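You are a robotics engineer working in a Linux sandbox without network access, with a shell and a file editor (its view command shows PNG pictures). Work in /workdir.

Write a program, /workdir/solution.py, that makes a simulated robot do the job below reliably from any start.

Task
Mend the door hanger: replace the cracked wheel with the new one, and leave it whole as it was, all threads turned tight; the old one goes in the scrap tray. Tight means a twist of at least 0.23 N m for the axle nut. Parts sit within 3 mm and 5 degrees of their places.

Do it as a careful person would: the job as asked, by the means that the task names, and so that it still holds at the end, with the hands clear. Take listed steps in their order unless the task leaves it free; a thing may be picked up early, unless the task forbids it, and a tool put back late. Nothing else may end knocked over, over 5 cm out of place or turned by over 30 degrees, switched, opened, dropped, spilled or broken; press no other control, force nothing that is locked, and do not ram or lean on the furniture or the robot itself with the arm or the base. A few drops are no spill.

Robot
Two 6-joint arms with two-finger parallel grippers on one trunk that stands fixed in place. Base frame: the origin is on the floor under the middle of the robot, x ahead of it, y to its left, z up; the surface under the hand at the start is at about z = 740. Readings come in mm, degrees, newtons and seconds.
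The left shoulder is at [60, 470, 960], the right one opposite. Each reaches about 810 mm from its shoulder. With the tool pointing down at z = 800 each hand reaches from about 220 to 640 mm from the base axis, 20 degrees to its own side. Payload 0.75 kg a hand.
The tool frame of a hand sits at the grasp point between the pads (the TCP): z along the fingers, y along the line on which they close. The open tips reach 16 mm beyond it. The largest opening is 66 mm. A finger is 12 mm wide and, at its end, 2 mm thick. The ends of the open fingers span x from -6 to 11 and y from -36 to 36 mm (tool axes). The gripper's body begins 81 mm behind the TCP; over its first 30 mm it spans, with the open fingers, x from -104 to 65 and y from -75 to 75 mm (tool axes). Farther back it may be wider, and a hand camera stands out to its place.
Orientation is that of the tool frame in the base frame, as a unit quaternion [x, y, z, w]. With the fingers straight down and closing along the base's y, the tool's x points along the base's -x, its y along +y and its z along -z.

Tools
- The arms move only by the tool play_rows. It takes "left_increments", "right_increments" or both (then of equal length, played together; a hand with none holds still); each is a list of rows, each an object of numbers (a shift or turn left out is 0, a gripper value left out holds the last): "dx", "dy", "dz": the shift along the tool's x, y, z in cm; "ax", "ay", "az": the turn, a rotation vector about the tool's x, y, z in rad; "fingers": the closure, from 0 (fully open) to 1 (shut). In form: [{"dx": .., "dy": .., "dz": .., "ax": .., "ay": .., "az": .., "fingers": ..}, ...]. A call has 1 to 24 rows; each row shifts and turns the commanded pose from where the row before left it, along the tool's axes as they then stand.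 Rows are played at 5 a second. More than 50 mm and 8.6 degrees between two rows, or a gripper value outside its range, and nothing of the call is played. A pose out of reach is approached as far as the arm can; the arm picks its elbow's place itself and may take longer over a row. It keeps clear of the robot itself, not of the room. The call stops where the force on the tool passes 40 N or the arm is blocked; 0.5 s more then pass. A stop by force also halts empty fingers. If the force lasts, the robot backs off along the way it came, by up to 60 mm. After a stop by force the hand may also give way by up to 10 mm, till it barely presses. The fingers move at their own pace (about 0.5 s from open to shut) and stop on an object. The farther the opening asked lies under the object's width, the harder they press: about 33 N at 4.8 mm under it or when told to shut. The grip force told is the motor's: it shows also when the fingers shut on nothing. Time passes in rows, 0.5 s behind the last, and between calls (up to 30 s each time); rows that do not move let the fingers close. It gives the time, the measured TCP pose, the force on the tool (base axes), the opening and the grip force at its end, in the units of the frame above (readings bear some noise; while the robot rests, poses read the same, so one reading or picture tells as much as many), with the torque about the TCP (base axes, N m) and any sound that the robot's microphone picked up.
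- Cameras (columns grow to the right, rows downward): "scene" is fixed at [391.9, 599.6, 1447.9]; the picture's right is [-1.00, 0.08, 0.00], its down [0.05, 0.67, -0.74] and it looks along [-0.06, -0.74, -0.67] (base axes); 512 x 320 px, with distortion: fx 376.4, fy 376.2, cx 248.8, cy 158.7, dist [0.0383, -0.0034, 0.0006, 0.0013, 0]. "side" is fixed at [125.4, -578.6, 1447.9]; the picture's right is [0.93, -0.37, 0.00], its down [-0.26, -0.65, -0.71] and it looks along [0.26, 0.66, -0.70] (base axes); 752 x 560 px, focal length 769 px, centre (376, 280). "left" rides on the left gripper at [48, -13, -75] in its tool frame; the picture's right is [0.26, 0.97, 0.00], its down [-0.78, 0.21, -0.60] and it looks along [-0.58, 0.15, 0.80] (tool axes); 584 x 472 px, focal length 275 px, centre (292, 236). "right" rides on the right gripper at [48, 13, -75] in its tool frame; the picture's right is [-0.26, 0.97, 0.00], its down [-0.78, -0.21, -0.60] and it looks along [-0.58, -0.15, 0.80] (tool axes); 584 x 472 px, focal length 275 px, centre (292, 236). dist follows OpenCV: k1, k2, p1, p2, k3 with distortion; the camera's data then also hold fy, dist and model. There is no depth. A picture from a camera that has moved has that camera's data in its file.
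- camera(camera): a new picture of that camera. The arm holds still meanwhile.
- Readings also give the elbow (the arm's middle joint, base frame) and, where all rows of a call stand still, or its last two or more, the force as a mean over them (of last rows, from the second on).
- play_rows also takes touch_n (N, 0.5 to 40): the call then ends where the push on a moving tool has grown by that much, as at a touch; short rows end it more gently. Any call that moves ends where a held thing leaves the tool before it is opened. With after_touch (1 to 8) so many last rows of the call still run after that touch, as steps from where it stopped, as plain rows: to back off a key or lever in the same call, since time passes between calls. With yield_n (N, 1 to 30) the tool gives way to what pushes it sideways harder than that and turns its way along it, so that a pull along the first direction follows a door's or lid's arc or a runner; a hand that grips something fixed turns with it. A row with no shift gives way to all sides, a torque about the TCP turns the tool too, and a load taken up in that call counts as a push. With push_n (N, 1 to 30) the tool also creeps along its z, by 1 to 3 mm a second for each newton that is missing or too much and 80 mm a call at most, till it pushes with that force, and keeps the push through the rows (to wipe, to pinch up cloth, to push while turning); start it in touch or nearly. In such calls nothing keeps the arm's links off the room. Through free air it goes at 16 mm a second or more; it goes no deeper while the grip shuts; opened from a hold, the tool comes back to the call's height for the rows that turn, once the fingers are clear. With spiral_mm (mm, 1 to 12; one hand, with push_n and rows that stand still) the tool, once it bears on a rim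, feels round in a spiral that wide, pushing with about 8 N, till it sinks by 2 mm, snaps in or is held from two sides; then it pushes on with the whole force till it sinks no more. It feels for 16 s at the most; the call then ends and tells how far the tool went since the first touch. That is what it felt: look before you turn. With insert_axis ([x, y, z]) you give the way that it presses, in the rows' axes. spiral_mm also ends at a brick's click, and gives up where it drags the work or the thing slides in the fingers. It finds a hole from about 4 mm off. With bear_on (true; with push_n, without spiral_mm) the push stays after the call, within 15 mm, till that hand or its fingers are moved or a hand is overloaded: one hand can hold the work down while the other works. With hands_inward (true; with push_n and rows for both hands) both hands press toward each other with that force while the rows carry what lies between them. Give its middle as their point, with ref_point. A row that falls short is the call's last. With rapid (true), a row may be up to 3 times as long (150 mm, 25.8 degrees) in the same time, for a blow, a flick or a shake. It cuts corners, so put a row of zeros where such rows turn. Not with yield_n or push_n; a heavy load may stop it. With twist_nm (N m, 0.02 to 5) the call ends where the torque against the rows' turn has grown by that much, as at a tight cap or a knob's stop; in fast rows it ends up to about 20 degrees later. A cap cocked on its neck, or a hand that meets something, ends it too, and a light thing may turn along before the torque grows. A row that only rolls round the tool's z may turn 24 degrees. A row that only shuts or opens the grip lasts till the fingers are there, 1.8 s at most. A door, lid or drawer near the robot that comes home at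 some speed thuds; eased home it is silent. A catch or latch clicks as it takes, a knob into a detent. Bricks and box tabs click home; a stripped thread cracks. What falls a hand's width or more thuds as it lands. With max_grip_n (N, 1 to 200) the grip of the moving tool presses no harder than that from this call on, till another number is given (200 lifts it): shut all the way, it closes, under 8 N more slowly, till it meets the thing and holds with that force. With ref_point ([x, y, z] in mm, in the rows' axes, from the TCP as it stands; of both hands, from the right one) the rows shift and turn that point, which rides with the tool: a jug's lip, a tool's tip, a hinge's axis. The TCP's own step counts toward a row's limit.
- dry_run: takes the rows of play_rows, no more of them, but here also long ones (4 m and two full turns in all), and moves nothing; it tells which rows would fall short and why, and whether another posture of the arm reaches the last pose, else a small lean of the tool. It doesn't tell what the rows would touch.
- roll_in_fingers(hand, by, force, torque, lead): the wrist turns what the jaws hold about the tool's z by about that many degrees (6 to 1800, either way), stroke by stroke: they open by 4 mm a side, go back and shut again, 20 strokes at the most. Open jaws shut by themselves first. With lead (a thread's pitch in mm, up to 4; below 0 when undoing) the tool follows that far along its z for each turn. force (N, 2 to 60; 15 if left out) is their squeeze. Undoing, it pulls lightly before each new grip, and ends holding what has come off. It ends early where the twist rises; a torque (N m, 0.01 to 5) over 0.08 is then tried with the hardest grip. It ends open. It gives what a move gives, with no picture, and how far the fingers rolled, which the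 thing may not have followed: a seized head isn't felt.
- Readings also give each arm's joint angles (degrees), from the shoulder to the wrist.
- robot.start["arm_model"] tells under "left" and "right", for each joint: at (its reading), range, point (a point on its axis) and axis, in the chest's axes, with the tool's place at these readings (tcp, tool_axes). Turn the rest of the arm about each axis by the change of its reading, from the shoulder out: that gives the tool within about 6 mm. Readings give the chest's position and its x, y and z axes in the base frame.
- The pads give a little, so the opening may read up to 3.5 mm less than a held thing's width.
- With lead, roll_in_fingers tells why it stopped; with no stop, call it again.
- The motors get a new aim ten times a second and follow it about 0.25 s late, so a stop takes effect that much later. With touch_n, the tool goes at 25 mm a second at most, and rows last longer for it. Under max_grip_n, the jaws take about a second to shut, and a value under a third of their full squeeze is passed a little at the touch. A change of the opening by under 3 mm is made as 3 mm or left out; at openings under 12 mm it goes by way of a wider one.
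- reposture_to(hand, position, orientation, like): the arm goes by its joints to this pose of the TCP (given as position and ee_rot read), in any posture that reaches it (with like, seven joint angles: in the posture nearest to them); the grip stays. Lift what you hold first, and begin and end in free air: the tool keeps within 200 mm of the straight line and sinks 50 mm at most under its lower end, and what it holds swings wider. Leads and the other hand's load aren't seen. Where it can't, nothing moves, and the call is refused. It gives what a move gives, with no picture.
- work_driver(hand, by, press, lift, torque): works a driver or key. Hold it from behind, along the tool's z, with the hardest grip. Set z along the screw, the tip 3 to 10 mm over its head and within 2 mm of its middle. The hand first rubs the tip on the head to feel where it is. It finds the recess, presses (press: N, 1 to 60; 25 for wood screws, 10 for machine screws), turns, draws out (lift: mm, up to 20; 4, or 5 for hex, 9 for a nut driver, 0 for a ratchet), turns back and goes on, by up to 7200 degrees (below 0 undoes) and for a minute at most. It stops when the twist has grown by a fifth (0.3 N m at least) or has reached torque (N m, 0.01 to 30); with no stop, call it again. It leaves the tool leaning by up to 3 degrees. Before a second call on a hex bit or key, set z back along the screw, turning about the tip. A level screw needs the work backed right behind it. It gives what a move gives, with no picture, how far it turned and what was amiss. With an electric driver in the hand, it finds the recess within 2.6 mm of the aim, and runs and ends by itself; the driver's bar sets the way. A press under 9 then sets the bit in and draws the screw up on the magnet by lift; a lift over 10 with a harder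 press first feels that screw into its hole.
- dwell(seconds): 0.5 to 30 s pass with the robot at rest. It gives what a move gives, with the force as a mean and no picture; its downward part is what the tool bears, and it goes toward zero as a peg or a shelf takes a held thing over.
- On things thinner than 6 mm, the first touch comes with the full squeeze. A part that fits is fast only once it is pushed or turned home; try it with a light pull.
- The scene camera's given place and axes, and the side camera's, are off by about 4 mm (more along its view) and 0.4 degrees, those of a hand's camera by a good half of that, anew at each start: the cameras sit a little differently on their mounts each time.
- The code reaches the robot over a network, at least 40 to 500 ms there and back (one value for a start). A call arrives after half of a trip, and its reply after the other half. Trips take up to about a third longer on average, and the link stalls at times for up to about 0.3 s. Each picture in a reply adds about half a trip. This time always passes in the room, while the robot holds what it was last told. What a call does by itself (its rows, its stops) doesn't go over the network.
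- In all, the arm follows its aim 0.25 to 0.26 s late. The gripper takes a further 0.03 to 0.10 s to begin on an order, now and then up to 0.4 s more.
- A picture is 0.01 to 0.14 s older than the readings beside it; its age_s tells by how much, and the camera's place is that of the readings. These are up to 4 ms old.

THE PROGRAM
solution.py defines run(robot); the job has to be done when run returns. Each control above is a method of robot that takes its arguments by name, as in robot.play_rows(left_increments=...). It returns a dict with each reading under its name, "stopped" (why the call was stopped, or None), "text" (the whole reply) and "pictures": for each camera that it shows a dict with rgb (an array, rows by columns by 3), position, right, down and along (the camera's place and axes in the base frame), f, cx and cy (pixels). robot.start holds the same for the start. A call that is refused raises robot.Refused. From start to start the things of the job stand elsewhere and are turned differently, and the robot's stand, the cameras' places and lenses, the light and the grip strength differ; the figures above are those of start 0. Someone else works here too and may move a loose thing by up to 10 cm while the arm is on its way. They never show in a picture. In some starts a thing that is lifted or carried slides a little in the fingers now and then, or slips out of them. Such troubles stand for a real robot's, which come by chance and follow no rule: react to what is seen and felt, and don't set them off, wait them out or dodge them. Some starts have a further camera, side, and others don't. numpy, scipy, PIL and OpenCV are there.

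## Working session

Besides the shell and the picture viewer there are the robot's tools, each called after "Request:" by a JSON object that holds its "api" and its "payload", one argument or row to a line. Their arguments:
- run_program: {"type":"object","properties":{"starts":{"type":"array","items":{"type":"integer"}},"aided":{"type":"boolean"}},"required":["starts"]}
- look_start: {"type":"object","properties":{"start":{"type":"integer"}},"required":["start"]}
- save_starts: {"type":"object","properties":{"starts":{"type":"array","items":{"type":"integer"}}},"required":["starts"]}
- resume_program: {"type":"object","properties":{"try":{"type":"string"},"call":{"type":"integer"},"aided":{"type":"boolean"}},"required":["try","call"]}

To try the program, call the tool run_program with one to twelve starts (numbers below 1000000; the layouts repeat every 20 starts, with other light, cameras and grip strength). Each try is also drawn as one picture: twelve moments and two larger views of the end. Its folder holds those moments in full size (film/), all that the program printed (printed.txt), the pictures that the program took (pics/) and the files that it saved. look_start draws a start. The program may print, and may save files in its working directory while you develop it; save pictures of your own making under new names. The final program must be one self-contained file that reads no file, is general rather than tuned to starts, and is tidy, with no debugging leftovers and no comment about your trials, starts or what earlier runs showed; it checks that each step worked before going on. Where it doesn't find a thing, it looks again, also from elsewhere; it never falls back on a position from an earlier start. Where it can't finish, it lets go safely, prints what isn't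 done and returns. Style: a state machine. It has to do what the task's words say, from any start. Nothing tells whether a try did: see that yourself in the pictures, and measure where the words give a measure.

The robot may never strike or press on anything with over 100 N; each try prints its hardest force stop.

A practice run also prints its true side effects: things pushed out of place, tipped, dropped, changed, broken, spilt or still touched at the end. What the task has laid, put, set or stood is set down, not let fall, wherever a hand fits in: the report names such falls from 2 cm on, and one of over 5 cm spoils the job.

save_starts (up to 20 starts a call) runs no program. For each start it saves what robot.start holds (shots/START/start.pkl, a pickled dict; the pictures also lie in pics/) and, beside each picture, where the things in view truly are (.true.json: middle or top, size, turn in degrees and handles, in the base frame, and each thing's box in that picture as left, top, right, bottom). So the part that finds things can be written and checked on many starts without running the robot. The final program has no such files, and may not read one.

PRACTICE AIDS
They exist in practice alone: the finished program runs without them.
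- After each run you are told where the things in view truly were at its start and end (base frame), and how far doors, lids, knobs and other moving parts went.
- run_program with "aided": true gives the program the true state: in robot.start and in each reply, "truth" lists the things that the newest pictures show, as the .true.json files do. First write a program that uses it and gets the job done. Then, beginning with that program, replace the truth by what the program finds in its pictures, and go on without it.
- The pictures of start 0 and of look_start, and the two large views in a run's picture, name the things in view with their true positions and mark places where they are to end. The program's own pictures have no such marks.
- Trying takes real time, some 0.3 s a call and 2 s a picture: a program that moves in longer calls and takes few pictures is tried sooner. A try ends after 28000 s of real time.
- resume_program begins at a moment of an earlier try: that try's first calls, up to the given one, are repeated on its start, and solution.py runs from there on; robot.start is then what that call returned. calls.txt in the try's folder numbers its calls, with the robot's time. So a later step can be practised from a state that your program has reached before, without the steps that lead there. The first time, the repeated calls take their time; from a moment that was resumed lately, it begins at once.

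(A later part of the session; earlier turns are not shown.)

```bash
cd /workdir && cat src/c_vis.py
```

```text
# ---------------------------------------------------------------- seeing

OFF_BENCH = 500.0  # the floor's height where nothing can lie


def sample(image, px):
    """Bilinear lookup at pixel positions of any shape (..., 2)."""
    flat = px.reshape(-1, 2)
    rows = np.zeros((len(flat) // 1024 * 1024 + 1024, 2), np.float32)
    rows[:len(flat)] = flat
    out = cv2.remap(image, rows.reshape(-1, 1024, 2), None, cv2.INTER_LINEAR, borderMode=cv2.BORDER_REPLICATE)
    return out.reshape((-1,) + image.shape[2:])[:len(flat)].reshape(px.shape[:-1] + image.shape[2:])


def blur(image, sigma):
    return cv2.GaussianBlur(image.astype(np.float32), (0, 0), sigma)


def grow(image, radius):
    return cv2.dilate(image.astype(np.float32), cv2.getStructuringElement(cv2.MORPH_ELLIPSE, (2 * radius + 1,) * 2))


class Shot:
    """One picture of a hand camera at a known pose. A scene is a list of (shape, its pose in the world)."""

    def __init__(self, picture, camera, gains=1.0):
        self.camera, self.f = camera, picture['f']
        self.centre = np.float32([picture['cx'], picture['cy']]) - 0.5
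        self.smooth = blur(np.asarray(picture['rgb']) * gains, 0.7)
        self.tones = tone(self.smooth)
        self.clear = np.zeros(self.smooth.shape[:2], np.float32)
        self.clear[3:-3, 3:-3] = 1

    @property
    def view(self):
        return inv(self.camera)

    def project(self, P):
        return self.centre + self.f * P[..., :2] / np.maximum(P[..., 2:], 1.0)

    def rays(self, px):
        """The rays through pixels, in the world's axes, as long as one step of depth."""
        return raised((px - self.centre) / self.f, 1) @ self.camera[:3, :3].T

    def hide(self, P, margin):
        """Leaves the convex hull of these camera points out of all matching."""
        hull = cv2.convexHull(np.clip(self.project(P), -4000, 4000).round().astype(np.int32))
        cv2.fillConvexPoly(self.clear, hull, 0)
        cv2.polylines(self.clear, [hull], True, 0, 2 * margin)

    def cast(self, scene, px):
        """The depth and paint that the scene has at these pixels; the bare bench is endlessly deep."""
        rays = self.rays(px)
        depth, paint = np.full(len(px), np.inf), np.zeros(len(px), int)
        for shape, T in scene:
            t, p = shape.hit(apply(inv(T), self.camera[:3, 3]), rays @ T[:3, :3])
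            paint, depth = np.where(t < depth, p, paint), np.minimum(t, depth)
        return depth, paint

    def render(self, scene):
        rows, columns = self.clear.shape
        px = np.stack(np.meshgrid(np.arange(0.5, columns, 2), np.arange(0.5, rows, 2)), -1)
        return [cv2.resize(np.minimum(x, 1e4).astype(np.float32).reshape(px.shape[:2]), (columns, rows),
                           interpolation=cv2.INTER_NEAREST) for x in self.cast(scene, px.reshape(-1, 2))]

    def outline(self, shape, T, scene):
        """The edges that should show: points, their normals in the picture, the change of tone across them."""
        eye, T_seen = apply(inv(T), self.camera[:3, 3]), self.view @ T
        step = np.clip(shape.step / 3, 2, 4) * max(np.linalg.norm(eye - shape.high * UP), 60) / self.f
        points, ways = np.vstack([s.edges(eye, step) for s in shape.solids]).transpose(1, 0, 2)
        seen = apply(T_seen, points)
        keep = (seen[:, 2] > 20) & (sample(self.clear, self.project(seen)) > 0.99)
        points, ways, seen = points[keep], ways[keep], seen[keep]
        px = self.project(seen)
        normal = unit(self.project(apply(T_seen, points + 0.05 * ways)) - px)[:, ::-1] * [1, -1]
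        probes = px + np.array([-2.0, -0.1, 0.1, 2.0])[:, None, None] * normal
        depth, paint = (x.reshape(4, -1) for x in self.cast([(shape, T)] + scene, probes.reshape(-1, 2)))
        change, wide = TONES[paint[2]] - TONES[paint[1]], TONES[paint[3]] - TONES[paint[0]]
        size, kinds = np.linalg.norm(change, axis=1), paint[1:3] // 2 * 2
        # Steel may look lighter or darker than anything, and so may one face of a part beside another.
        vague = (kinds == PAINT_INDEX['steel']).any(0) | (kinds[0] == kinds[1])
        keep = (depth[1:3].max(0) > seen[:, 2] - 1.0) & (size > np.where(vague, 0, 0.2))
        lone = keep & (np.linalg.norm(wide - change, axis=1) < 0.6 * size)
        keep = lone if lone.sum() > 0.2 * keep.sum() else keep
        change[vague] = 0
        return points[keep], normal[keep], change[keep]

    def edge_offsets(self, px, normal, change, reach):
        """How far along its normal each edge really lies, and whether it was found. No change stands for any."""
        steps = np.arange(-reach - 1.5, reach + 1.6, 0.5)
        tones = sample(self.tones, px[:, None] + steps[None, :, None] * normal[:, None])
        rise, size = tones[:, 6:] - tones[:, :-6], (change ** 2).sum(1, keepdims=True)
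        rise = np.where(size > 0, np.einsum('nsc,nc->ns', rise, change / (size + 1e-9)),
                        np.linalg.norm(rise * [1, 0.6, 0.6], axis=2) / 0.4)
        peak = np.ones_like(rise, bool)
        peak[:, 1:] &= rise[:, 1:] >= rise[:, :-1]
        peak[:, :-1] &= rise[:, :-1] >= rise[:, 1:]
        merit = np.where(peak, np.minimum(rise, 0.8) * np.exp(-0.7 * (steps[3:-3] / reach) ** 2), -1)
        best = merit.argmax(1)
        rough, found = steps[3:-3][best], rise[np.arange(len(px)), best] > 0.18
        steps = np.arange(-2.5, 2.6, 0.25)
        colours = sample(self.smooth, px[:, None] + (rough[:, None] + steps)[..., None] * normal[:, None])
        level = np.einsum('nsc,nc->ns', colours, unit(colours[:, -3] - colours[:, 2]))
        rise = level[:, 6:] - level[:, :-6]
        weight = np.maximum(rise - 0.75 * rise.max(1, keepdims=True), 0) + 1e-9
        return rough + weight @ steps[3:-3] / weight.sum(1), found

    def jacobian(self, T, points, normal):
        """Movement of edge points along their normals for a small motion of the shape at T in the camera."""
        seen = apply(T, points)
        pull = np.c_[normal, -(normal * seen[:, :2]).sum(1) / seen[:, 2]] * (self.f / seen[:, 2:]) @ T[:3, :3]
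        return np.c_[pull, np.cross(points, pull)]


class Fit:
    """A shape's pose, the information that the pictures gave on it, and the share of its edges that matched."""

    def __init__(self, T, info, share):
        self.T, self.info, self.share, self.merit = T, info, share, 0.0


def align(edges_at, guess, cov, reaches=(6, 3, 2), begin=None):
    """Draws edges onto the pictures. The guess and its covariance (in its own frame) weigh in."""
    T, prior = guess if begin is None else begin, np.linalg.inv(cov)
    for reach in reaches:
        matches = []
        for shot, points, normal, change in edges_at(T):
            if len(points) >= 8:
                px = shot.project(apply(shot.view @ T, points))
                matches.append((shot, points, normal, px, *shot.edge_offsets(px, normal, change, reach)))
        if not matches:
            return Fit(guess, np.zeros((6, 6)), 0.0)
        for scale in np.geomspace(0.8 * reach, max(0.5, 0.18 * reach), 5):
            info, pull, good = np.zeros((6, 6)), -prior @ motion(inv(guess) @ T), []
            for shot, points, normal, px, offset, found in matches:
                miss = offset + ((px - shot.project(apply(shot.view @ T, points))) * normal).sum(1)
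                weight = found / (1 + (miss / scale) ** 2) ** 2 / (0.25 + 0.01 * len(points))
                J = shot.jacobian(shot.view @ T, points, normal)
                info, pull = info + J.T @ (J * weight[:, None]), pull + J.T @ (weight * miss)
                good.append(found & (np.abs(miss) < 1.2))
            T = T @ nudge(np.linalg.solve(info + prior, pull))
    return Fit(T, info, np.concatenate(good).mean())


def fit(shots, shape, scene, guess, cov, **options):
    return align(lambda T: [(shot, *shot.outline(shape, T, scene)) for shot in shots], guess, cov, **options)


def poses_of(R, p):
    T = np.tile(np.eye(4), (len(p), 1, 1))
    T[:, :3, :3], T[:, :3, 3] = R, p
    return T


def turn_all(poses, P):
    """Directions turned by each of many poses."""
    return P.astype(np.float32) @ poses[:, :3, :3].astype(np.float32).transpose(0, 2, 1)


def apply_all(poses, P):
    return turn_all(poses, P) + poses[:, None, :3, 3].astype(np.float32)


def climb(merits, poses, steps, keep=10, rounds=14, brood=50):
    """From the best of many poses, random steps that grow finer. The steps are a covariance in a pose's frame."""
    random = np.random.default_rng(0)
    scores = np.concatenate([merits(poses[i:i + 2000], False) for i in range(0, len(poses), 2000)])
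    best = []
    for _ in range(keep):
        best.append(poses[scores.argmax()])
        alike = np.abs(poses[:, :3, 2] @ best[-1][:3, 2]) > 0.9
        near = np.linalg.norm(poses[:, :3, 3] - best[-1][:3, 3], axis=1) < 2.5 * np.sqrt(steps[0, 0])
        scores[near] -= np.where(alike[near], 0.15, 0.04)
        scores[(poses == best[-1]).all((1, 2))] = -np.inf
    best = np.array(best)
    for width in np.geomspace(1, 0.07, rounds):
        draws = width * random.standard_normal((keep * brood, 6)) @ np.linalg.cholesky(steps).T
        draws *= random.random(draws.shape) < 0.6
        draws[::brood] = 0
        poses = np.repeat(best, brood, 0) @ poses_of(rot(draws[:, 3:]), draws[:, :3])
        scores = merits(poses, width < 0.4).reshape(keep, brood)
        best = poses[np.arange(keep) * brood + scores.argmax(1)]
    return best[np.argsort(-scores.max(1))]


class Clues:
    """The colours of a shape and the edges in one picture that the known scene doesn't explain."""

    def __init__(self, shot, shape, scene):
        self.shot, self.shape = shot, shape
        self.depth, paint = shot.render(scene)
        known = np.max([grow(paint // 2 * 2 == p, 2) * likeness(shot.tones, p)
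                        for p in np.unique(paint.astype(int) // 2 * 2)], 0)
        paints, self.layers = np.unique(shape.paints, return_inverse=True)
        likes = [likeness(shot.tones, p) for p in paints]
        gains = [(like * (1 - known) - (1 - like) * (0.4 + 0.6 * known) - 0.05) * shot.clear for like in likes]
        across, down = (cv2.Sobel(shot.tones * np.float32([1, 0.6, 0.6]), -1, *way) / 8 for way in ((1, 0), (0, 1)))
        grain = np.stack([(across ** 2 - down ** 2).sum(2), 2 * (across * down).sum(2)], -1)
        grain /= np.linalg.norm(grain, axis=2, keepdims=True) + 0.035 ** 2
        expected = grow(paint, 2) != -grow(-paint, 2)
        grain = np.dstack([grain * (1 - 0.5 * expected)[..., None], np.ones_like(paint)]) * shot.clear[..., None]
        self.main_gain = np.maximum(gains[np.bincount(self.layers, shape.areas).argmax()], 0)
        self.maps = {sharp: (np.vstack([blur(gain, sigma) for gain in gains]), blur(grain, sigma))
                     for sharp, sigma in ((False, 2.5), (True, 0.8))}

    def merits(self, poses, sharp):
        """How well each pose of the shape explains the picture."""
        shot, shape, (gains, grain) = self.shot, self.shape, self.maps[sharp]
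        seen, (rows, columns) = shot.view @ poses, shot.clear.shape
        eyes = -np.einsum('kij,ki->kj', seen[:, :3, :3], seen[:, :3, 3])

        def facing(points, normals):
            return (eyes @ normals.T - (points * normals).sum(1)) / np.linalg.norm(eyes, axis=1, keepdims=True)

        def pixels(P):
            px = np.clip(shot.project(P), 0, np.float32([columns - 1, rows - 1]))
            return px, P[..., 2] < sample(self.depth, px) + 4

        px, shows = pixels(apply_all(seen, shape.skin))
        px[..., 1] += rows * self.layers
        faces = (sample(gains, px) * shows * np.maximum(facing(shape.skin, shape.normals), 0)) @ shape.areas
        points, ways, first, second = shape.creases[::1 + len(shape.creases) // 120].transpose(1, 0, 2)
        P, W = apply_all(seen, points), turn_all(seen, ways)
        px, shows = pixels(P)
        u, v = (W[..., i] * P[..., 2] - P[..., i] * W[..., 2] for i in (0, 1))
        met = sample(grain, px)
        along = (met[..., 0] * (v * v - u * u) - met[..., 1] * 2 * u * v) / (u * u + v * v + 1e-6) - 0.15 * met[..., 2]
        # An edge counts the less, the more its faces are foreshortened.
        weight = np.clip(1.4 * np.maximum(facing(points, first), 0.5 * facing(points, second)), 0, 1)
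        return 0.5 * faces + 2 * (along * shows * weight).mean(1)

    def lures(self, count, floor, near, radius, random):
        """Rays drawn toward patches of the shape's colour and size."""
        shot, shape = self.shot, self.shape
        eye, (rows, columns) = shot.camera[:3, 3], shot.clear.shape
        rays = shot.rays(np.stack(np.meshgrid(np.arange(columns), np.arange(rows)), -1).reshape(-1, 2))
        depth = np.minimum(self.depth.ravel(), eye[2] / np.maximum(-rays[:, 2], 0.05))
        ground, size = eye + depth[:, None] * rays, min((shape.high - shape.low)[:2]) * shot.f / (1.2 * eye[2])
        lure = (np.maximum(blur(self.main_gain, size / 4) - 0.8 * blur(self.main_gain, size), 0).ravel() * depth) ** 1.5
        lure *= (np.hypot(*(ground - near)[:, :2].T) < radius) & (floor(ground)[..., 0] < OFF_BENCH)
        lure = (lure + 1e-9) * (unit(rays)[:, 2] < -0.4)
        return rays[random.choice(len(lure), count, p=lure / lure.sum())]


def unrest(shape, poses, floor):
    """How far each pose is from resting: sunk into the floor, or with nothing under one of its sides."""
    P = apply_all(poses, shape.feet)
    gaps = P[..., 2:] - floor(P)
    out = P[..., :2] - apply_all(poses, shape.middle[None])[..., :2]
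    way = unit(poses[:, None, :2, 2] + 1e-6)
    along, across = (out * way).sum(2), out[..., 0] * way[..., 1] - out[..., 1] * way[..., 0]
    loose = np.max([np.where(side > -1, gaps[..., 1], np.inf).min(1) for side in (along, -along, across, -across)], 0)
    return np.clip(0.03 * (np.maximum(loose, -gaps[..., 0].min(1)) - 0.08 * shape.radius - 1), 0, 0.6)


class Finder:
    """Finds a shape in pictures of a scene that is otherwise known."""

    def __init__(self, shots, shape, scene):
        self.shots, self.shape, self.scene = shots, shape, scene
        self.clues = [Clues(shot, shape, scene) for shot in shots]

    def merits(self, poses, sharp):
        return sum(clues.merits(poses, sharp) for clues in self.clues) / min(len(self.clues), 2)

    def track(self, guess, cov):
        """A fit from a guess that may be as poor as its covariance tells."""
        draws = np.random.default_rng(0).standard_normal((1000, 6)) @ np.linalg.cholesky(cov).T
        back, prior = inv(guess), np.linalg.inv(cov)

        def merits(poses, sharp):
            off = back @ poses
            off = np.c_[off[:, :3, 3], rotvec(off[:, :3, :3])]
            return self.merits(poses, sharp) - 0.008 * ((off @ prior) * off).sum(1)

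        best = climb(merits, guess @ poses_of(rot(draws[:, 3:]), draws[:, :3]), cov / 4, keep=3, rounds=10)[0]
        fits = [fit(self.shots, self.shape, self.scene, guess, cov, reaches=(5, 3, 2), begin=T) for T in (best, guess)]
        for found in fits:
            found.merit = merits(found.T[None], True)[0]
        return max(fits, key=lambda found: found.share + found.merit)

    def spot(self, floor, near, radius, level):
        """The best fit within a radius of a place, lying level or in any way.

        The floor gives, under any points, the height that is certain and the height that there may be.
        """
        shape, random, share = self.shape, np.random.default_rng(0), 20000 // len(self.shots)
        rays = np.vstack([clues.lures(share, floor, near, radius, random) for clues in self.clues])
        eyes, count = np.repeat([shot.camera[:3, 3] for shot in self.shots], share, 0), len(rays)
        angles = random.uniform(0, [360, 1, 360], (count, 3))
        angles[:, 1] = 0 if level else np.interp(angles[:, 1], (0.3, 0.7, 0.9), (0, 35, 90))
        poses = poses_of(Rotation.from_euler('ZXZ', angles, degrees=True).as_matrix(), np.zeros((count, 3)))
        marks = shape.middle + (random.choice(shape.skin, count) - shape.middle) * random.random((count, 1))
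        marks, feet = np.einsum('kij,kj->ki', poses[:, :3, :3], marks), turn_all(poses, shape.feet)
        # Each guess slides along its ray, from some height, until it stands on the floor.
        rise = random.uniform(0, 110, count)
        for _ in range(3):
            poses[:, :3, 3] = eyes + ((rise + marks[:, 2] - eyes[:, 2]) / rays[:, 2])[:, None] * rays - marks
            rise = np.minimum((floor(feet + poses[:, None, :3, 3])[..., 0] - feet[..., 2]).max(1), 110)

        def merits(poses, sharp):
            return self.merits(poses, sharp) * (1 + poses[:, 2, 3] / 300) - unrest(shape, poses, floor)

        step, tried, fits = 0.08 * shape.radius + 1.5, [], []
        for T in climb(merits, poses, spread(step, (1.5, 1.5, 5) if level else 8), keep=16, rounds=18):
            if len(tried) < 4 and all(np.linalg.norm((T - other)[:3, 2:] * [shape.radius, 1]) > step for other in tried):
                tried.append(T)
                fits.append(self.track(T, spread(step, (2, 2, 4) if level else 6)))
                fits[-1].merit -= unrest(shape, fits[-1].T[None], floor)[0]
        return max(fits, key=lambda found: found.share + found.merit)


# One finger in the tool's frame, y counted from half the opening: three edges that its camera sees, and two hulls.
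FINGER_EDGES = (((8.4, 0.0, 16.0), (-1.26, 0.0, 15.9), 6, -1),
                ((-1.26, 0.0, 15.9), (-21.58, 5.65, -40.0), 24, -1),
                ((8.4, 2.13, 16.1), (16.19, 18.46, -22.0), 20, 1))
FINGER_HULLS = (np.array([(8.4, 0, 16), (-1.3, 0, 16), (8.4, 2.1, 16), (16.2, 18.5, -22), (16.2, 3.8, -22),
                          (-33, 8.5, -70), (-33, 40, -70), (10, 40, -70), (10, 8.5, -70)]),
                np.array([(x, y, z) for x, z in ((12, -16), (21, -29), (22, -45), (18, -65), (0, -65))
                          for y in (4, 36)]))


def hide_fingers(shot, mount, width):
    for side in (1, -1):
        for hull in FINGER_HULLS:
            shot.hide(apply(inv(mount), (hull + [0, width / 2, 0]) * [1, side, 1]), 3)


def fit_mount(picture, width, nominal):
    """The camera's true place on the hand, from how it sees the open fingers."""
    shot, edges = Shot(picture, nominal), []
    change = TONES[PAINT_INDEX['table']] - TONES[PAINT_INDEX['dark'] + 1]
    for side in (1, -1):
        for a, b, count, sense in FINGER_EDGES:
            a, b = ((np.array(end) + [0, width / 2, 0]) * [1, side, 1] for end in (a, b))
            points = a + np.outer(np.linspace(0.6 / count + 0.04, 0.8, count), b - a)
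            px = shot.project(apply(shot.view, points))
            normal = unit(px[-1] - px[0])[::-1] * [1, -1] * sense * side
            edges.append((points, np.tile(normal, (count, 1)), np.tile(change, (count, 1))))
    edges = [np.vstack(x) for x in zip(*edges)]
    cov = adjoint(nominal) @ spread((3.5, 3.5, 6.5), 0.5) @ adjoint(nominal).T
    found = align(lambda T: [(shot, *edges)], np.eye(4), cov, (26, 16, 8, 4, 2))
    return inv(found.T) @ nominal, found.share
```

```bash
cd /workdir && cat src/d_arm.py src/e_bench.py
```

```text
# ---------------------------------------------------------------- an arm

DOWN = np.diag([-1.0, 1.0, -1.0])
BENCH = 740.0
OPENING = 66.0
TIP = 16.0
PAUSE = [{'dz': 0.0}] * 4
RIGHT_MOUNT = pose(rot(np.radians([-25.66, -33.39, 100.79])), [47.7, 12.67, -75.0])
MOUNTS = {'right': RIGHT_MOUNT, 'left': np.diag([1.0, -1, 1, 1]) @ RIGHT_MOUNT @ np.diag([-1.0, 1, 1, 1])}
GIVE = np.radians([0.35, 0.48, 0.3, 0.7, 0.38, 2.0])  # how far each joint trails its aim, per N m
FRICTION = np.array([[-0.22, -3.2, -1.3, -0.06, -0.29, -0.02], [0.22, 1.8, 1.0, 0.07, 0.28, 0.02]])
DOUBT = np.r_[np.radians([1.0, 0.5, 0.5, 3, 3, 6]), 30, 30, 8, np.radians(10)]
STILL = np.radians([0.03, 0.08, 0.08, 0.04, 0.04, 0.15])  # smaller joint steps are not worth a full push


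class Setback(Exception):
    """A step did not go as planned."""


def closure(width):
    return float(np.clip(1 - width / OPENING, 0, 1))


class Chain:
    """Kinematics of the six joints, in the base frame."""

    def __init__(self, start, hand):
        model, chest = start['arm_model'][hand], np.array(start['chest position'])
        self.used = [i for i, axis in enumerate(model['axis']) if np.linalg.norm(axis) > 0.5]
        self.zero = np.radians(model['at'])[self.used]
        self.limits = np.radians(model['range'])[self.used]
        self.points = np.array(model['point'])[self.used] + chest
        self.axes = unit(np.array(model['axis'])[self.used])
        self.tool = pose(rot(rotvec(np.array(model['tool_axes']).T)), model['tcp'] + chest)
        self.shoulder = self.points[1]
        self.hand_length = np.linalg.norm(self.tool[:3, 3] - self.points[4])
        self.span = np.linalg.norm(np.diff(self.points[[1, 2, 4]], axis=0), axis=1).sum()

    def forward(self, q):
        """The tool's pose and its Jacobian."""
        T, axes, points = np.eye(4), [], []
        for axis, point, R in zip(self.axes, self.points, rot(self.axes * (q - self.zero)[:, None])):
            axes.append(T[:3, :3] @ axis)
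            points.append(apply(T, point))
            T = T @ pose(R, point - R @ point)
        T = T @ self.tool
        return T, np.vstack([np.cross(axes, T[:3, 3] - np.array(points)).T, np.transpose(axes)])

    def inverse(self, goal, q):
        for _ in range(40):
            T, J = self.forward(q)
            step = np.linalg.lstsq(J, np.r_[goal[:3, 3] - T[:3, 3], rotvec(goal[:3, :3] @ T[:3, :3].T)], None)[0]
            size = np.abs(step).max()
            q = q + step * min(1.0, 0.15 / (size + 1e-12))
            if size < 1e-5:
                break
        return q


class Arm:
    """Moves one soft arm by its readings, and learns from its camera where the readings truly put it."""

    def __init__(self, robot, hand, state):
        self.robot, self.hand, self.state = robot, hand, state
        self.state[f'{hand}_mean force'] = state[f'{hand}_wrist_force']
        self.chain = Chain(robot.start, hand)
        self.mount, self.gains = MOUNTS[hand], 1.0
        self.load = 0.0
        self.forget()

    def forget(self):
        """Starts the estimate afresh: six joint offsets, then the world's place and turn in the base frame."""
        self.belief = np.r_[np.zeros(6), 0, 0, BENCH, 0]
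        self.errors, self.cov, self.sightings = self.belief.copy(), np.diag(DOUBT ** 2), []

    # ---- readings

    def reading(self, name):
        return np.array(self.state[f'{self.hand}_{name}'], float)

    @property
    def width(self):
        return float(self.reading('grip_width'))

    @property
    def joints(self):
        """The joint readings, made finer by the pose reading."""
        q = np.radians(self.reading('joint angles')[self.chain.used])
        T, J = self.chain.forward(q)
        turn = Rotation.from_quat(self.reading('ee_rot')).as_matrix()
        miss = np.r_[self.reading('position') - T[:3, 3], rotvec(turn @ T[:3, :3].T)]
        weight = np.repeat([0.15, 0.001], 3) ** -2.0
        return q + np.linalg.solve(J.T @ (J * weight[:, None]) + np.eye(6) / 0.0005 ** 2, J.T @ (weight * miss))

    def torques(self, q, force=None, torque=None):
        """What the motors give beyond the arm's weight: friction, and the load on the tool."""
        T, J = self.chain.forward(q)
        wrist = J[:3] + np.cross(J[3:].T, -self.chain.hand_length * T[:3, 2]).T
        if force is None:
            force, torque = self.reading('mean force'), self.reading('wrist_torque')
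        return -wrist.T @ force / 1000 - J[3:].T @ torque

    def sag(self, q):
        T = self.chain.forward(q)[0]
        out = np.linalg.norm((T[:3, 3] - self.chain.hand_length * T[:3, 2] - self.chain.shoulder)[:2])
        return np.radians([0, 1.0 - 0.0026 * out, 0, 0, 0, 0])

    # ---- where the arm truly is

    @property
    def world(self):
        """The world's pose in the base frame."""
        return pose(rot([0, 0, self.errors[9]]), self.errors[6:9])

    def place(self, q):
        return inv(self.world) @ self.chain.forward(q + self.errors[:6])[0]

    @property
    def at(self):
        return self.place(self.joints)

    def solve(self, goal, q):
        return self.chain.inverse(self.world @ goal, q + self.errors[:6]) - self.errors[:6]

    def expect(self, q):
        """The world's pose in the camera, and how it moves with the errors."""
        T, J = self.chain.forward(q + self.errors[:6])
        back = inv(self.world)
        slope = np.zeros((6, 10))
        slope[:, :6] = -adjoint(back @ shift(*T[:3, 3])) @ J
        slope[:3, 6:9], slope[5, 9] = back[:3, :3], 1
        return inv(back @ T @ self.mount), slope

    def move_world(self, T):
        """Puts the world's frame on the bench at a pose that is given in the present one."""
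        T = self.world @ T
        self.belief[[6, 7, 9]] = self.errors[[6, 7, 9]] = *T[:2, 3], np.radians(yaw_of(T))

    def learn(self, seen, weight):
        """Takes in the world's pose as the camera sees it now."""
        self.sightings.append((self.joints, seen, weight))
        for _ in range(3 if len(self.sightings) < 5 else 1):
            info, pull = np.diag(DOUBT ** -2.0), (self.belief - self.errors) / DOUBT ** 2
            for q, seen, weight in self.sightings:
                T, slope = self.expect(q)
                miss = motion(inv(T) @ seen)
                weighed = slope.T @ weight / (1 + (len(self.sightings) > 4) * (miss @ weight @ miss) / 40)
                info, pull = info + weighed @ slope, pull + weighed @ miss
            self.cov = np.linalg.inv(info)
            self.errors = self.errors + self.cov @ pull

    @property
    def shoulder(self):
        return apply(inv(self.world), self.chain.shoulder)

    def slack(self, goals):
        """By how many millimetres the arm is longer than each pose needs."""
        wrists = goals[..., :3, 3] - self.chain.hand_length * goals[..., :3, 2]
        return self.chain.span - np.linalg.norm(wrists - self.shoulder, axis=-1)

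    def leaned(self, goal, deg, about=None):
        """The pose with the wrist tipped toward the shoulder."""
        return turned(goal, rot(np.radians(deg) * unit(np.cross(goal[:3, 3] - self.shoulder, UP))), about)

    def within_reach(self, goal, slack=12.0, about=None):
        for deg in range(60):
            if self.slack(self.leaned(goal, deg, about)) >= slack:
                return self.leaned(goal, deg, about)
        raise Setback('a place is out of reach')

    def posture(self, goal):
        """The joints for a pose, or None where they would come near their limits."""
        links, q = self.chain, self.chain.zero.copy()
        now, then = ((T[:3, 3] - links.shoulder) * [1, 1, 0] for T in (links.tool, self.world @ goal))
        q[0] += turn_onto(now, then) @ links.axes[0]
        q[5] += np.radians(yaw_of(goal) - yaw_of(self.place(q))) * np.sign(links.axes[5, 2])
        q = np.radians(wrap(np.degrees(self.solve(goal, q))))
        room = np.minimum(q - links.limits[:, 0], links.limits[:, 1] - q).min()
        there = np.abs(self.place(q) - goal).max() < 0.01
        return q if there and room > np.radians(5) and abs(q[3]) < np.radians(80) else None

    def near(self, goal):
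        """Whether a pose lies about under the hand, with no long way round for the wrist."""
        q = self.posture(goal)
        return q is not None and np.hypot(*self.miss(goal)[:2]) < 20 and abs(q - self.joints)[5] < np.radians(40)

    @property
    def twist(self):
        """The last joint's angle; anticlockwise as seen from behind the hand counts positive."""
        return np.degrees(self.joints[5]) * -np.sign(self.chain.axes[5] @ self.chain.tool[:3, 2])

    @property
    def torque(self):
        """How hard the hand twists what it holds."""
        return abs(self.torques(self.joints)[5])

    # ---- moving

    def send(self, rows, **options):
        reply = self.robot.play_rows(**{f'{self.hand}_increments': rows}, **options)
        self.state.update({f'{hand}_mean force': reply[f'{hand}_wrist_force'] for hand in MOUNTS}, **reply)
        return reply['stopped'] or 'would meet' in reply['text'] and "the robot's own body is in the way"

    def play(self, rows, **options):
        """Plays rows and tells whether they were stopped by the torque."""
        for first in range(0, len(rows), 24):
            stopped = self.send(rows[first:first + 24], **options)
            if stopped:
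                self.send(PAUSE)
                if 'torque grew' in stopped:
                    return True
                raise Setback(stopped)
        return False

    def drive(self, path, width=None, push=0.0, **options):
        """Takes the joints through a path, aiming each far enough ahead to overcome its friction."""
        q = self.joints
        torque = self.torques(q)
        aim, rows = self.chain.forward(q + self.sag(q) + GIVE * torque)[0], []
        for goal in path:
            low, high = FRICTION + self.torques(goal, (push - self.load) * UP, np.zeros(3))
            way, middle = np.clip((goal - q) / STILL, -1, 1), (low + high) / 2
            edge = np.where(way > 0, np.clip(torque, high, 2 * high - middle), np.clip(torque, 2 * low - middle, low))
            torque = middle + np.abs(way) * (edge - middle)
            target, q = self.chain.forward(goal + self.sag(goal) + GIVE * torque)[0], goal
            step = motion(inv(aim) @ target)
            count = int(max(np.linalg.norm(step[:3]) / 48, np.degrees(np.linalg.norm(step[3:])) / 8.4)) + 1
            for left in range(count, 0, -1):
                step = motion(inv(aim) @ target) / left
                aim = aim @ nudge(step)
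                rows.append(dict(zip(('dx', 'dy', 'dz', 'ax', 'ay', 'az'), map(float, step / [10, 10, 10, 1, 1, 1]))))
        if width is not None:
            rows[0]['fingers'] = closure(width)
        self.play(rows + PAUSE, **options)

    def roll(self, deg, pace=23.0, **options):
        """Turns the last joint alone."""
        count = int(abs(deg) / pace) + 1
        return self.play([{'az': float(-np.radians(deg) / count)}] * count, **options)

    def go(self, *goals, pace=20.0, **options):
        """Straight lines through the poses."""
        q, path = self.joints, []
        here = self.place(q)
        for goal in goals:
            goal = self.within_reach(goal, 3)
            move, turn = goal[:3, 3] - here[:3, 3], rotvec(goal[:3, :3] @ here[:3, :3].T)
            count = int(max(np.linalg.norm(move) / pace, np.degrees(np.linalg.norm(turn)) / 7)) + 1
            for share in np.arange(1, count + 1) / count:
                q = self.solve(pose(rot(share * turn) @ here[:3, :3], here[:3, 3] + share * move), q)
                path.append(q)
            here = goal
        self.drive(path, **options)

    def rise(self, mm, **options):
        """Goes straight up by about so much, or a little more."""
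        goal = shift(z=mm) @ self.at
        for _ in range(3):
            if self.miss(goal)[2] > 4:
                self.go(goal, **options)

    def miss(self, goal):
        T = self.at
        return np.r_[goal[:3, 3] - T[:3, 3], np.degrees(rotvec(goal[:3, :3] @ T[:3, :3].T))]

    def sway(self, steps, **options):
        """Small level moves (x, y and a turn in degrees, each from here) by the wrist alone, which is finer."""
        q = self.joints
        J = np.kron(np.eye(2), self.world[:3, :3].T) @ self.chain.forward(q + self.errors[:6])[1]
        steps = np.linalg.solve(J[[0, 1, 5], 3:], (np.array(steps) * [1, 1, np.pi / 180]).T).T
        self.drive([q + np.r_[0, 0, 0, step] for step in steps], **options)

    def settle(self, goal, across=0.4, height=1.0, tilt=1.0, turn=0.5, tries=12):
        """Corrects until the tool is there; the last sideways steps are left to the wrist."""
        for attempt in range(tries):
            miss = self.miss(goal)
            off = miss / (1 + 0.07 * attempt)
            if abs(off[2]) > height or np.hypot(*off[3:5]) > tilt or np.hypot(*off[:2]) > 2.5 + across:
                self.drive([self.solve(goal, self.joints)])
            elif np.hypot(*off[:2]) > across or abs(off[5]) > turn:
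                self.sway([miss[[0, 1, 5]]])
            else:
                break
        return self.miss(goal)

    def grip(self, width):
        self.play([{'fingers': closure(width)}] + PAUSE)
        return self.width

    # ---- its camera

    def shot(self, picture):
        shot = Shot(picture, self.at @ self.mount, self.gains)
        hide_fingers(shot, self.mount, self.width)
        return shot

    def shoot(self):
        return self.shot(self.robot.camera(camera=self.hand)['pictures'][self.hand])

    def adjust_camera(self, picture):
        """Takes the camera's place from the fingers, and its colour balance from the bench under the hand."""
        self.mount = fit_mount(picture, self.width, MOUNTS[self.hand])[0]
        shot = self.shot(picture)
        bench = np.stack(np.meshgrid(np.arange(290, 430, 5), np.arange(-300, 300, 5), BENCH), -1).reshape(-1, 3)
        px = shot.project(apply(shot.view @ inv(self.world), bench))
        colours = sample(shot.smooth, px)[sample(shot.clear, px) > 0.99]
        redness = tone(colours)[:, 1]
        self.gains *= PAINTS['table'][0] / colours[np.abs(redness - np.quantile(redness, 0.35)) < 0.06].mean(0)


# ---------------------------------------------------------------- the bench and the parts

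CELL, EXTENT = 2.0, 520.0
CELLS = np.stack(np.meshgrid(*[np.arange(-EXTENT, EXTENT, CELL)] * 2, 0.0), -1)[:, :, 0]
# A finger's section at four places: z, its span in x, and its inner and outer face counted from half the opening.
FINGER = np.array([(-72, -30, 27, 8.5, 27), (-45, -23, 23, 6, 25), (-22, -15, 16, 3.8, 18.5), (16, -1.3, 8.4, 0, 2.1)])
STAND_FRONT, STAND_TOP = 205.0, 845.0  # the robot's own stand, in the base frame
PAD = 3.3  # the middle of the fingertips along the tool's x


def hand_points(opening):
    """Points on those sides of a hand that could meet something."""
    slabs = [((-24, 24, 3), (-78, 78, 11), -74), ((30, 68, 3), (-24, 24, 4), -72), ((-112, -30, 6), (-26, 26, 4), -95),
             ((-45, 45, 3), (-45, 45, 3), -150), ((-45, 45, 3), (-45, 45, 3), -200)]
    for z in (16, 12, 7, 1, -6, -14, -22, -33, -45, -60):
        x0, x1, inner, outer = (np.interp(z, FINGER[:, 0], column) for column in FINGER.T[1:])
        slabs += [((x0, x1, 4), (side * (opening / 2 + inner), side * (opening / 2 + outer), 2), z) for side in (1, -1)]
    return np.vstack([np.stack(np.meshgrid(np.linspace(*x), np.linspace(*y), z), -1).reshape(-1, 3) for x, y, z in slabs])


def under(chart, P):
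    return sample(chart, (P[..., :2] + EXTENT) / CELL)


def distance_to(mask):
    return CELL * cv2.distanceTransform((~mask).astype(np.uint8), cv2.DIST_L2, 5).clip(0, EXTENT)


def heights_of(scene):
    heights = np.zeros(CELLS.shape[:2], np.float32)
    for shape, T in scene:
        middle = apply(T, shape.middle)
        near = cv2.inRange(CELLS[..., :2], middle[:2] - shape.radius, middle[:2] + shape.radius) > 0
        eye = np.r_[middle[:2], 1e5]
        rays = unit(CELLS[near] - eye)
        heights[near] = np.maximum(heights[near], eye[2] + shape.hit(apply(inv(T), eye), rays @ T[:3, :3])[0] * rays[:, 2])
    return heights


def note_bare(bare, shot, scene):
    """Enters in the chart where a picture shows the bench bare and where it doesn't."""
    P = apply(shot.view, CELLS)
    px = shot.project(P)
    shows = sample(shot.clear * (grow(shot.render(scene)[1], 2) == 0), px) > 0.99
    shows &= (P[..., 2] > 20) & (np.linalg.norm(P, axis=2) < 2 * shot.camera[2, 3])
    looks_bare = sample(likeness(blur(shot.tones, 1), PAINT_INDEX['table']), px) > 0.4
    bare[shows] = np.where(looks_bare, 1, 0.75 * bare)[shows]


class Terrain:
    """What a hand must keep off: the known scene, and all of the bench that hasn't been seen bare."""

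    def __init__(self, bare, scene, left_out, world):
        heights, ahead = heights_of(scene), apply(world, CELLS)[..., 0]
        known = (bare > 0.5) | (grow(heights + heights_of(left_out), 2) > 0)
        depth = distance_to(known & (distance_to(distance_to(blur(known, 1.5) < 0.5) > 14) < 30))
        unknown = distance_to(depth > 5) < 6
        # Unknown things are taken to be low, but beyond the block they may rise steeply.
        tallest = 45 + 2 * np.maximum(ahead - apply(world, BLOCK.hull)[:, 0].max(), 0)
        heights[ahead < STAND_FRONT] = STAND_TOP - BENCH
        feared = np.maximum(heights, unknown * np.minimum(20 + 2 * depth, tallest))
        self.solid, self.feared, self.wide = grow(heights, 1), grow(feared, 2), grow(feared, 7)
        self.room = distance_to(feared > 0)
        self.floors = np.dstack([-grow(-heights, 2), self.feared])
        self.floors[(distance_to(depth > 70) < 70) | (ahead < STAND_FRONT)] = OFF_BENCH

    def floor(self, P):
        return under(self.floors, P)

    def costs(self, arm, poses, opening, rise=0.0):
        """How awkward each pose of a hand is, for reach, lean and closeness; endless where it can't be taken."""
        slack = np.minimum(arm.slack(poses), arm.slack(shift(z=rise) @ poses))
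        lean = np.degrees(np.arccos(np.clip(-poses[:, 2, 2], -1, 1)))
        costs = np.maximum(40 - slack, 0) / 25 + lean / 30 + (lean / 28) ** 2 + 0.1 * (1 - poses[:, :3, 0] @ arm.at[:3, 0])
        able = (slack > 6) & (slack < 400) & (lean < 55)
        if able.any():
            P = apply_all(poses[able], hand_points(opening))
            solid, feared = ((under(chart, P) - P[..., 2]).max(1) for chart in (self.solid, self.feared))
            costs[able] += np.where(solid > -0.3, np.inf, 0.15 * np.maximum(feared, 0))
        return np.where(able, costs, np.inf)


def cheapest(arm, poses, costs, sweep=0.0):
    """The cost and the pose of the best choice that the joints allow, also when turned by the sweep."""
    for i in np.argsort(costs)[:min(40, np.isfinite(costs).sum())]:
        ends = [arm.posture(turned(poses[i], rz(deg))) for deg in {0.0, sweep}]
        if all(q is not None for q in ends) and abs(ends[0][5] - ends[-1][5]) < np.pi:
            return costs[i], poses[i]
    return np.inf, None


def upright(T):
    """The same pose of a part with its upper face as z; both faces of each part are alike."""
    return T if T[2, 2] >= 0 else T @ pose(DOWN)


class Part:
    """A loose thing and what is believed of it. It looks the same after each turn by its step, in degrees."""

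    def __init__(self, name, shape, seat=None, step=15, width=0.0, weight=0.1):
        self.name, self.shape, self.seat, self.width, self.weight = name, shape, seat, width, weight
        self.turns = np.array([pose(rz(deg)) for deg in range(0, 360, step)])
        self.half, self.opening = shape.high[2], min(width + 11, OPENING)
        self.T, self.cov = np.eye(4), np.eye(6)
        self.lost, self.tight, self.setbacks = True, False, 0

    def expect(self, T, mm, deg):
        self.T, self.cov, self.lost = T, spread(mm, deg), False

    def grips(self):
        """Kinds of grip across the rim, each with its cost and the hand's poses in the part's frame."""
        across = pose(rz(90 * (self.shape is PLATE)))
        for lean in (0, 8, -8, 16, -16, 25, -25, 35, -35, 45, -45):
            for shallow in (0, 1.5, 3):
                for aside in (0, 22, -22) if self.shape is PLATE else (0,):
                    hand = (across @ shift(x=aside) @ pose(rot([0, np.radians(lean), 0]) @ DOWN)
                            @ shift(-PAD, 0, self.half - 1.5 - shallow - TIP))
                    yield 2 * shallow / self.half + abs(aside) / 12, self.turns @ hand
```

```bash
cd /workdir && sed -n 1,330p src/f_job.py
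```

```text
# ---------------------------------------------------------------- the job

TIGHT = 0.23  # N m
STROKE_END = 168.0
FIRST_TURN = -100.0
HOVER = 45.0
NUT_OPENING = 34.0
SLIP = 11.0  # degrees by which a nut lags the fingers for each millimetre that it forces them apart


class Workshop:
    """What is known of the bench, and how to look at it and get about over it."""

    def __init__(self, robot):
        readings = dict(robot.start)
        self.robot, self.arms = robot, [Arm(robot, hand, readings) for hand in MOUNTS]
        self.arm, self.out = self.arms[0], list(self.arms)
        self.bare, self.strap, self.fresh = np.zeros(CELLS.shape[:2], np.float32), np.eye(4), []
        self.old = Part('the cracked wheel', OLD_WHEEL, shift(*AXLE, 54), 15, 55.0, 0.7)
        self.new = Part('the new wheel', NEW_WHEEL, shift(*AXLE, 54), 15, 55.0, 0.7)
        self.collar = Part('the collar', COLLAR, shift(*AXLE, 69), 15, 24.8, 0.2)
        self.plate = Part('the cheek plate', PLATE, shift(0, -32, 78), 180, 35.5, 1.5)
        self.nuts = [Part(name, NUT, shift(*at, 86), 60, 16.3)
                     for name, at in (('the axle nut', AXLE), ("the post's nut", POST))]
        self.tray = Part('the scrap tray', TRAY)
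        self.parts = [self.old, self.new, self.collar, self.plate, *self.nuts]
        self.held, self.hold = None, np.eye(4)
        for part in self.parts:
            if part is not self.new:
                part.expect(part.seat, (1, 1, 0.5), (1, 1, 20 if part in self.nuts else 2))
                part.tight = part in self.nuts

    # ---- what is believed

    def scene(self, *left_out):
        return [(BLOCK, np.eye(4)), (STRAP, self.strap)] + [
            (part.shape, part.T) for part in self.parts + [self.tray] if not part.lost and part not in left_out]

    def terrain(self, part=None):
        left_out = [(part.shape, part.T)] if part and part is not self.held else []
        return Terrain(self.bare, self.scene(part, self.held), left_out, self.arm.world)

    def off_seat(self, part):
        """How far a part is beside its place and above it."""
        off = (inv(self.strap @ part.seat) @ part.T)[:3, 3]
        return np.hypot(*off[:2]), off[2]

    def seated(self, part):
        beside, above = self.off_seat(part)
        return not part.lost and beside < 3 and above < (4.5 if part.tight else 3) and tilt_of(part.T) < 5

    def threaded(self, part):
        beside, above = self.off_seat(part)
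        return part in self.nuts and beside < 2.5 and above < 11 and tilt_of(part.T) < 10

    def on_bench(self, part):
        return part.T[2, 3] < part.half + 3 and tilt_of(part.T) < 10

    def scrapped(self):
        P = apply(inv(self.tray.T) @ self.old.T, OLD_WHEEL.hull)
        return not (self.old.lost or self.tray.lost) and (np.abs(P) < TRAY.high + [0, 0, 5]).all()

    # ---- looking

    def look(self):
        """Takes a picture and learns from it where the arm, the strap and the bare bench are."""
        arm = self.arm
        if self.held:
            self.held.T = arm.at @ self.hold
        shot, scene, begin = arm.shoot(), self.scene(), None
        if not arm.sightings:
            found = spot_hanger(shot, HANGER.middle, 220)
            if found.share < 0.8:
                return shot
            arm.move_world(found.T)
            shot.camera, begin = arm.at @ arm.mount, arm.at @ arm.mount @ shot.view @ found.T
        slope = arm.expect(arm.joints)[1]
        cov = slope @ arm.cov @ slope.T + spread(1, 0.4)
        if 0 < len(arm.sightings) < 4:
            begin = Finder([shot], HANGER, []).track(np.eye(4), cov).T
        found = fit([shot], BLOCK, scene[1:], np.eye(4), cov, begin=begin)
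        if found.share > 0.7:
            arm.learn(shot.view @ found.T, found.info)
            shot.camera = arm.at @ arm.mount
            self.refit_strap(shot)
        note_bare(self.bare, shot, self.scene())
        self.fresh.append((arm, arm.joints, shot))
        return shot

    def fresh_shots(self, count):
        """The latest pictures taken since anything was handled, placed by what the arms have learnt by now."""
        for arm, joints, shot in self.fresh:
            shot.camera = arm.place(joints) @ arm.mount
        return [shot for _, _, shot in self.fresh[-count:]]

    def refit_strap(self, shot):
        """The strap lies loosely on its pins, and what is on its studs shifts with it."""
        scene = self.scene()
        found = fit([shot], STRAP, scene[:1] + scene[2:], self.strap, spread((0.7, 0.5, 0.01), (0.01, 0.01, 0.3)))
        if found.share > 0.6 and np.linalg.norm(shot.camera[:3, 3]) < 300:
            for part in self.parts:
                if part is not self.held and self.off_seat(part)[0] < 3:
                    part.T = found.T @ inv(self.strap) @ part.T
            self.strap = found.T

    def refit(self, part, shot):
        """Finds a part about where it is believed, or else counts it as lost."""
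        finder = Finder([shot], part.shape, self.scene(part))
        for cov in (part.cov, 2 * part.cov + spread(3, 6)):
            found = finder.track(part.T, cov)
            part.lost = found.merit < 0.05 or found.share + min(found.merit, 0.3) < (0.5 if part is self.tray else 0.88)
            if not part.lost:
                part.T, part.cov = found.T, np.linalg.inv(np.linalg.inv(cov) + found.info) + spread((1, 1, 0.3), (0.5, 0.5, 2))
                break
        return not part.lost

    def view(self, target, distance, yaw=None, arms=None):
        """Takes a picture of a place, with the best placed hand pointing at it."""
        terrain, choices = self.terrain(), []
        for arm in arms or self.arms:
            yaws, leans = (x.ravel() for x in np.meshgrid(np.arange(0, 360, 20), np.arange(0, 55, 6)))
            poses = np.array([arm.leaned(pose(rz(deg) @ DOWN, target), lean) for deg, lean in zip(yaws, leans)])
            poses = poses @ shift(z=-distance)
            costs = terrain.costs(arm, poses, OPENING) + 2 * (arm is not self.arm)
            choices.append((*cheapest(arm, poses, costs + (0 if yaw is None else np.abs(wrap(yaws - yaw)) / 30)), arm))
        _, goal, arm = min(choices, key=lambda choice: choice[0])
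        if goal is None:
            return None
        self.travel(arm, goal)
        return self.look()

    # ---- getting about

    def travel(self, arm, goal):
        """Takes a hand to a pose, or to above it, high enough to clear everything; the other hand makes way."""
        for other in self.arms:
            if other is not arm:
                self.retire(other)
        self.out = [arm]
        self.fly(arm, goal)

    def retire(self, arm):
        if arm in self.out:
            self.fly(arm, inv(arm.world) @ pose(DOWN, arm.chain.shoulder * [1, 0.8, 0] + [240, 0, BENCH + 310]))
            self.out.remove(arm)

    def fly(self, arm, goal):
        self.arm, begin = arm, arm.joints
        ends = (arm.posture(arm.within_reach(turned(goal, rz(deg)))) for deg in (0, 15, -15, 30, -30))
        end = next((q for q in ends if q is not None), None)
        if end is None:
            raise Setback('the arm has no posture for a place')
        path = np.linspace(begin, end, int(np.abs(np.degrees(end - begin) / [3, 3, 4, 7, 7, 7]).max()) + 2)
        poses = np.array([arm.place(q) for q in path])
        heights = poses[:, 2, 3].copy()
        if self.bare.any():
            points = np.vstack([hand_points(arm.width),
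                                apply(self.hold, self.held.shape.feet) if self.held else hand_points(OPENING)])
            P = apply_all(poses, points)
            heights += np.maximum((np.maximum(under(self.terrain().wide, P), 10) + 15 - P[..., 2]).max(1), 0)
        heights = np.minimum(np.maximum.accumulate(heights), np.maximum.accumulate(heights[::-1])[::-1])
        arm.rise(heights[0] - poses[0, 2, 3])
        arm.drive([arm.solve(arm.within_reach(shift(z=z - T[2, 3]) @ T), q) for q, T, z in zip(path, poses, heights)][1:],
                  width=None if self.held else OPENING)


def spot_hanger(shot, near, radius):
    return Finder([shot], HANGER, []).spot(lambda P: 0 * P[..., :2], near, radius, level=True)


class Job(Workshop):
    """The state machine: each state does one step and names the next."""

    def __init__(self, robot):
        super().__init__(robot)
        self.part, self.target, self.goal, self.helper = None, None, None, None
        self.surveyed, self.rounds, self.setbacks = False, 0, 0

    # ---- planning

    def places(self, part, target, terrain, arm):
        """The poses that a part may end in at a target, with their costs."""
        if target == 'seat':
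            places, costs = [self.strap @ part.seat @ shift(z=(STUD_TOP - 82) * (part in self.nuts))], [0.0]
        elif target == 'tray':
            places, costs = [shift(*self.tray.T[:2, 3], TRAY_FLOOR + part.half)], [0.0]
        else:
            places, costs = self.free_places(part, terrain, arm)
        poses = (np.reshape(places, (-1, 1, 4, 4)) @ part.turns).reshape(-1, 4, 4)
        costs = np.repeat(costs, len(part.turns))
        return poses, costs + (part is self.plate) * (poses[:, 1, 1] < -0.5)

    def free_places(self, part, terrain, arm):
        """Bare places near the hanger that the hands can work at."""
        size = part.shape.high[0]
        cost = np.linalg.norm(CELLS - [0, -32, 0], axis=2) / 80 + np.maximum(part.shape.radius + 35 - terrain.room, 0) / 12
        cost += np.maximum(CELLS @ arm.world[0, :3] - 20, 0) / 20
        for user in {arm, self.helper or arm}:
            cost += np.maximum(np.linalg.norm((CELLS - user.shoulder)[..., :2], axis=2) - 550, 0) / 20
        cost[terrain.room < size + 10] = np.inf
        places, costs = [], []
        while len(places) < 8 and np.isfinite(cost).any():
            cell = np.unravel_index(cost.argmin(), cost.shape)
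            for deg in (0, 45, 90, 135) if part is self.plate else (0,):
                T = pose(rz(deg), CELLS[cell] + part.half * UP)
                room = under(terrain.room, apply(T, part.shape.feet)).min()
                if room > 8:
                    places.append(T)
                    costs.append(cost[cell] + 10 / room + 0.2 * (deg > 0))
            cost[np.linalg.norm(CELLS - CELLS[cell], axis=2) < 20] = np.inf
        return places, np.array(costs) - min(costs, default=0)

    def placing(self, arm, hold, places, terrain):
        """The cost and the hand's pose for the best way to bring a held part to one of its places."""
        part, on_stud = self.part, self.target == 'seat'
        poses = places[0] @ inv(hold)
        sweep = FIRST_TURN * (on_stud and part in self.nuts)
        rise = max(15, on_stud * (STUD_TOP + 6 + part.half - part.seat[2, 3]))
        costs = np.mean([terrain.costs(arm, places[0] @ pose(rz(deg), 3 * UP) @ inv(hold), part.opening, rise)
                         for deg in {0.0, sweep}], 0)
        return cheapest(arm, poses, costs + places[1], sweep)

    def best_grasp(self):
        """The cost, arm and pose of the best grasp that takes the part from where it lies to its target."""
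        part, best = self.part, (np.inf, None, None)
        terrain, frames = self.terrain(part), [upright(part.T)]
        if tilt_of(part.T) > 60:
            frames.append(frames[0] @ pose(DOWN))
        for arm in self.arms:
            places = self.places(part, self.target, terrain, arm)
            for T in frames:
                for extra, hands in part.grips():
                    extra += 0.8 * (arm is not self.arm)
                    costs = terrain.costs(arm, T @ hands, part.opening, self.lift_of(part)) + extra
                    cost, grasp = cheapest(arm, T @ hands, np.where(costs < best[0], costs, np.inf))
                    if grasp is not None:
                        cost += self.placing(arm, inv(grasp) @ T, places, terrain)[0]
                        best = min(best, (cost, arm, grasp), key=lambda choice: choice[0])
        return best

    def lift_of(self, part):
        """How far a part must rise to be free."""
        return max(15, (STUD_TOP + 6 + part.half - part.T[2, 3]) * (self.off_seat(part)[0] < 10))

    def plan(self, wanted):
        """Chooses between going straight to the wanted target and a stop on the bench; gives the arm and grasp."""
        part, self.target = self.part, wanted
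        end = self.tray.T if wanted == 'tray' else self.strap @ part.seat
        self.helper = min(self.arms, key=lambda arm: np.linalg.norm(end[:3, 3] - arm.shoulder))
        best = self.best_grasp()
        if best[0] > 4 and wanted != 'bench':
            self.target = 'bench'
            other = self.best_grasp()
            best, self.target = (other, 'bench') if other[0] + 4 < best[0] else (best, wanted)
        if best[1] is None:
            raise Setback(f'there is no way to grip {part.name}')
        return best[1:]

    # ---- states

    def survey(self):
        """Finds the hanger and looks at it from all sides, which shows each arm where it truly is."""
        for arm in self.arms:
            arm.adjust_camera(self.robot.camera(camera=arm.hand)['pictures'][arm.hand])
        for found in self.hanger_sightings():
            if found.share > 0.85 and found.merit > 0.2:
                break
        else:
            raise Setback('the hanger is not to be seen')
        for arm in self.arms:
            arm.move_world(found.T)
        for arm in sorted(self.arms, key=lambda arm: -np.linalg.norm(arm.shoulder)):
            target = min((np.array([0.0, y, 60]) for y in range(-30, 171, 20)),
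                         key=lambda P: max(np.hypot(*(P - arm.shoulder)[:2]), 640))
            for yaw in (180, -90, 90, 0, 135, 45, -45):
                if len(arm.sightings) < 4:
                    self.view(target, (220, 150, 110, 90)[len(arm.sightings)], yaw, [arm])
            if len(arm.sightings) < 4:
                raise Setback(f'the {arm.hand} camera does not make out the hanger')
        self.surveyed = True
        return 'choose'

    def hanger_sightings(self):
        """Looks for the hanger from where the hands are, and then from along the bench."""
        for arm in self.arms:
            arm.forget()
            yield spot_hanger(arm.shoot(), arm.at[:3, 3], 600)
        for y, arm in product((180, 40, 330), self.arms):
            self.travel(arm, pose(DOWN, (310, np.copysign(y, arm.shoulder[1]), 330)))
            yield spot_hanger(arm.shoot(), arm.at[:3, 3], 600)

    def choose(self):
        """Picks the next part to deal with, from how things lie now."""
        self.rounds += 1
        if self.rounds > 70:
            return 'give_up'
        self.part = next((part for part in self.parts + [self.tray] if part.lost), None)
        if self.part:
            return 'search'
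        order = [self.new, self.collar, self.plate, *self.nuts]
        done = list(takewhile(lambda part: self.seated(part) and (part.tight or part not in self.nuts), order))
        due = order[len(done):len(done) + 1]
        if self.plate in done:
            done += [nut for nut in self.nuts if self.threaded(nut)]
        astray = [part for part in self.parts if part not in done and not self.on_bench(part)
                  and not (part is self.old and self.scrapped())]
        waiting = sorted(astray, key=lambda part: -part.T[2, 3]) + [self.old] * (not self.scrapped()) + due
        if not waiting:
            return 'inspect'
        self.part = waiting[0]
        ready = self.part in due and all(part is self.part for part in astray)
        self.target = 'tray' if self.part is self.old else 'seat' if ready else 'bench'
        if self.threaded(self.part):
            return 'screw' if ready and not self.part.tight else 'unscrew'
        return 'pick'

    def search(self):
        """Looks for a lost part, first near where it was and then farther out, and checks a find from close by."""
        part, is_tray = self.part, self.part is self.tray
        near, radius = part.T[:3, 3] * [1, 1, 0], 450 if part in (self.tray, self.new, self.old) else 260
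        rings = [(0, 0)] * 4 + [(reach, deg) for reach in (140, 280) for deg in range(0, 360, 45)]
        for count, (reach, deg) in enumerate(rings):
            if count or len(self.fresh) < 2:
                self.view(near + rz(deg) @ [reach, 0, 0] + 40 * UP, 130 + reach / 4, 180 + 135 * count)
            if len(self.fresh) < 2:
                continue
            shots = self.fresh_shots(3 if count else 14)
            found = Finder(shots, part.shape, self.scene()).spot(self.terrain().floor, near, radius, level=is_tray)
```

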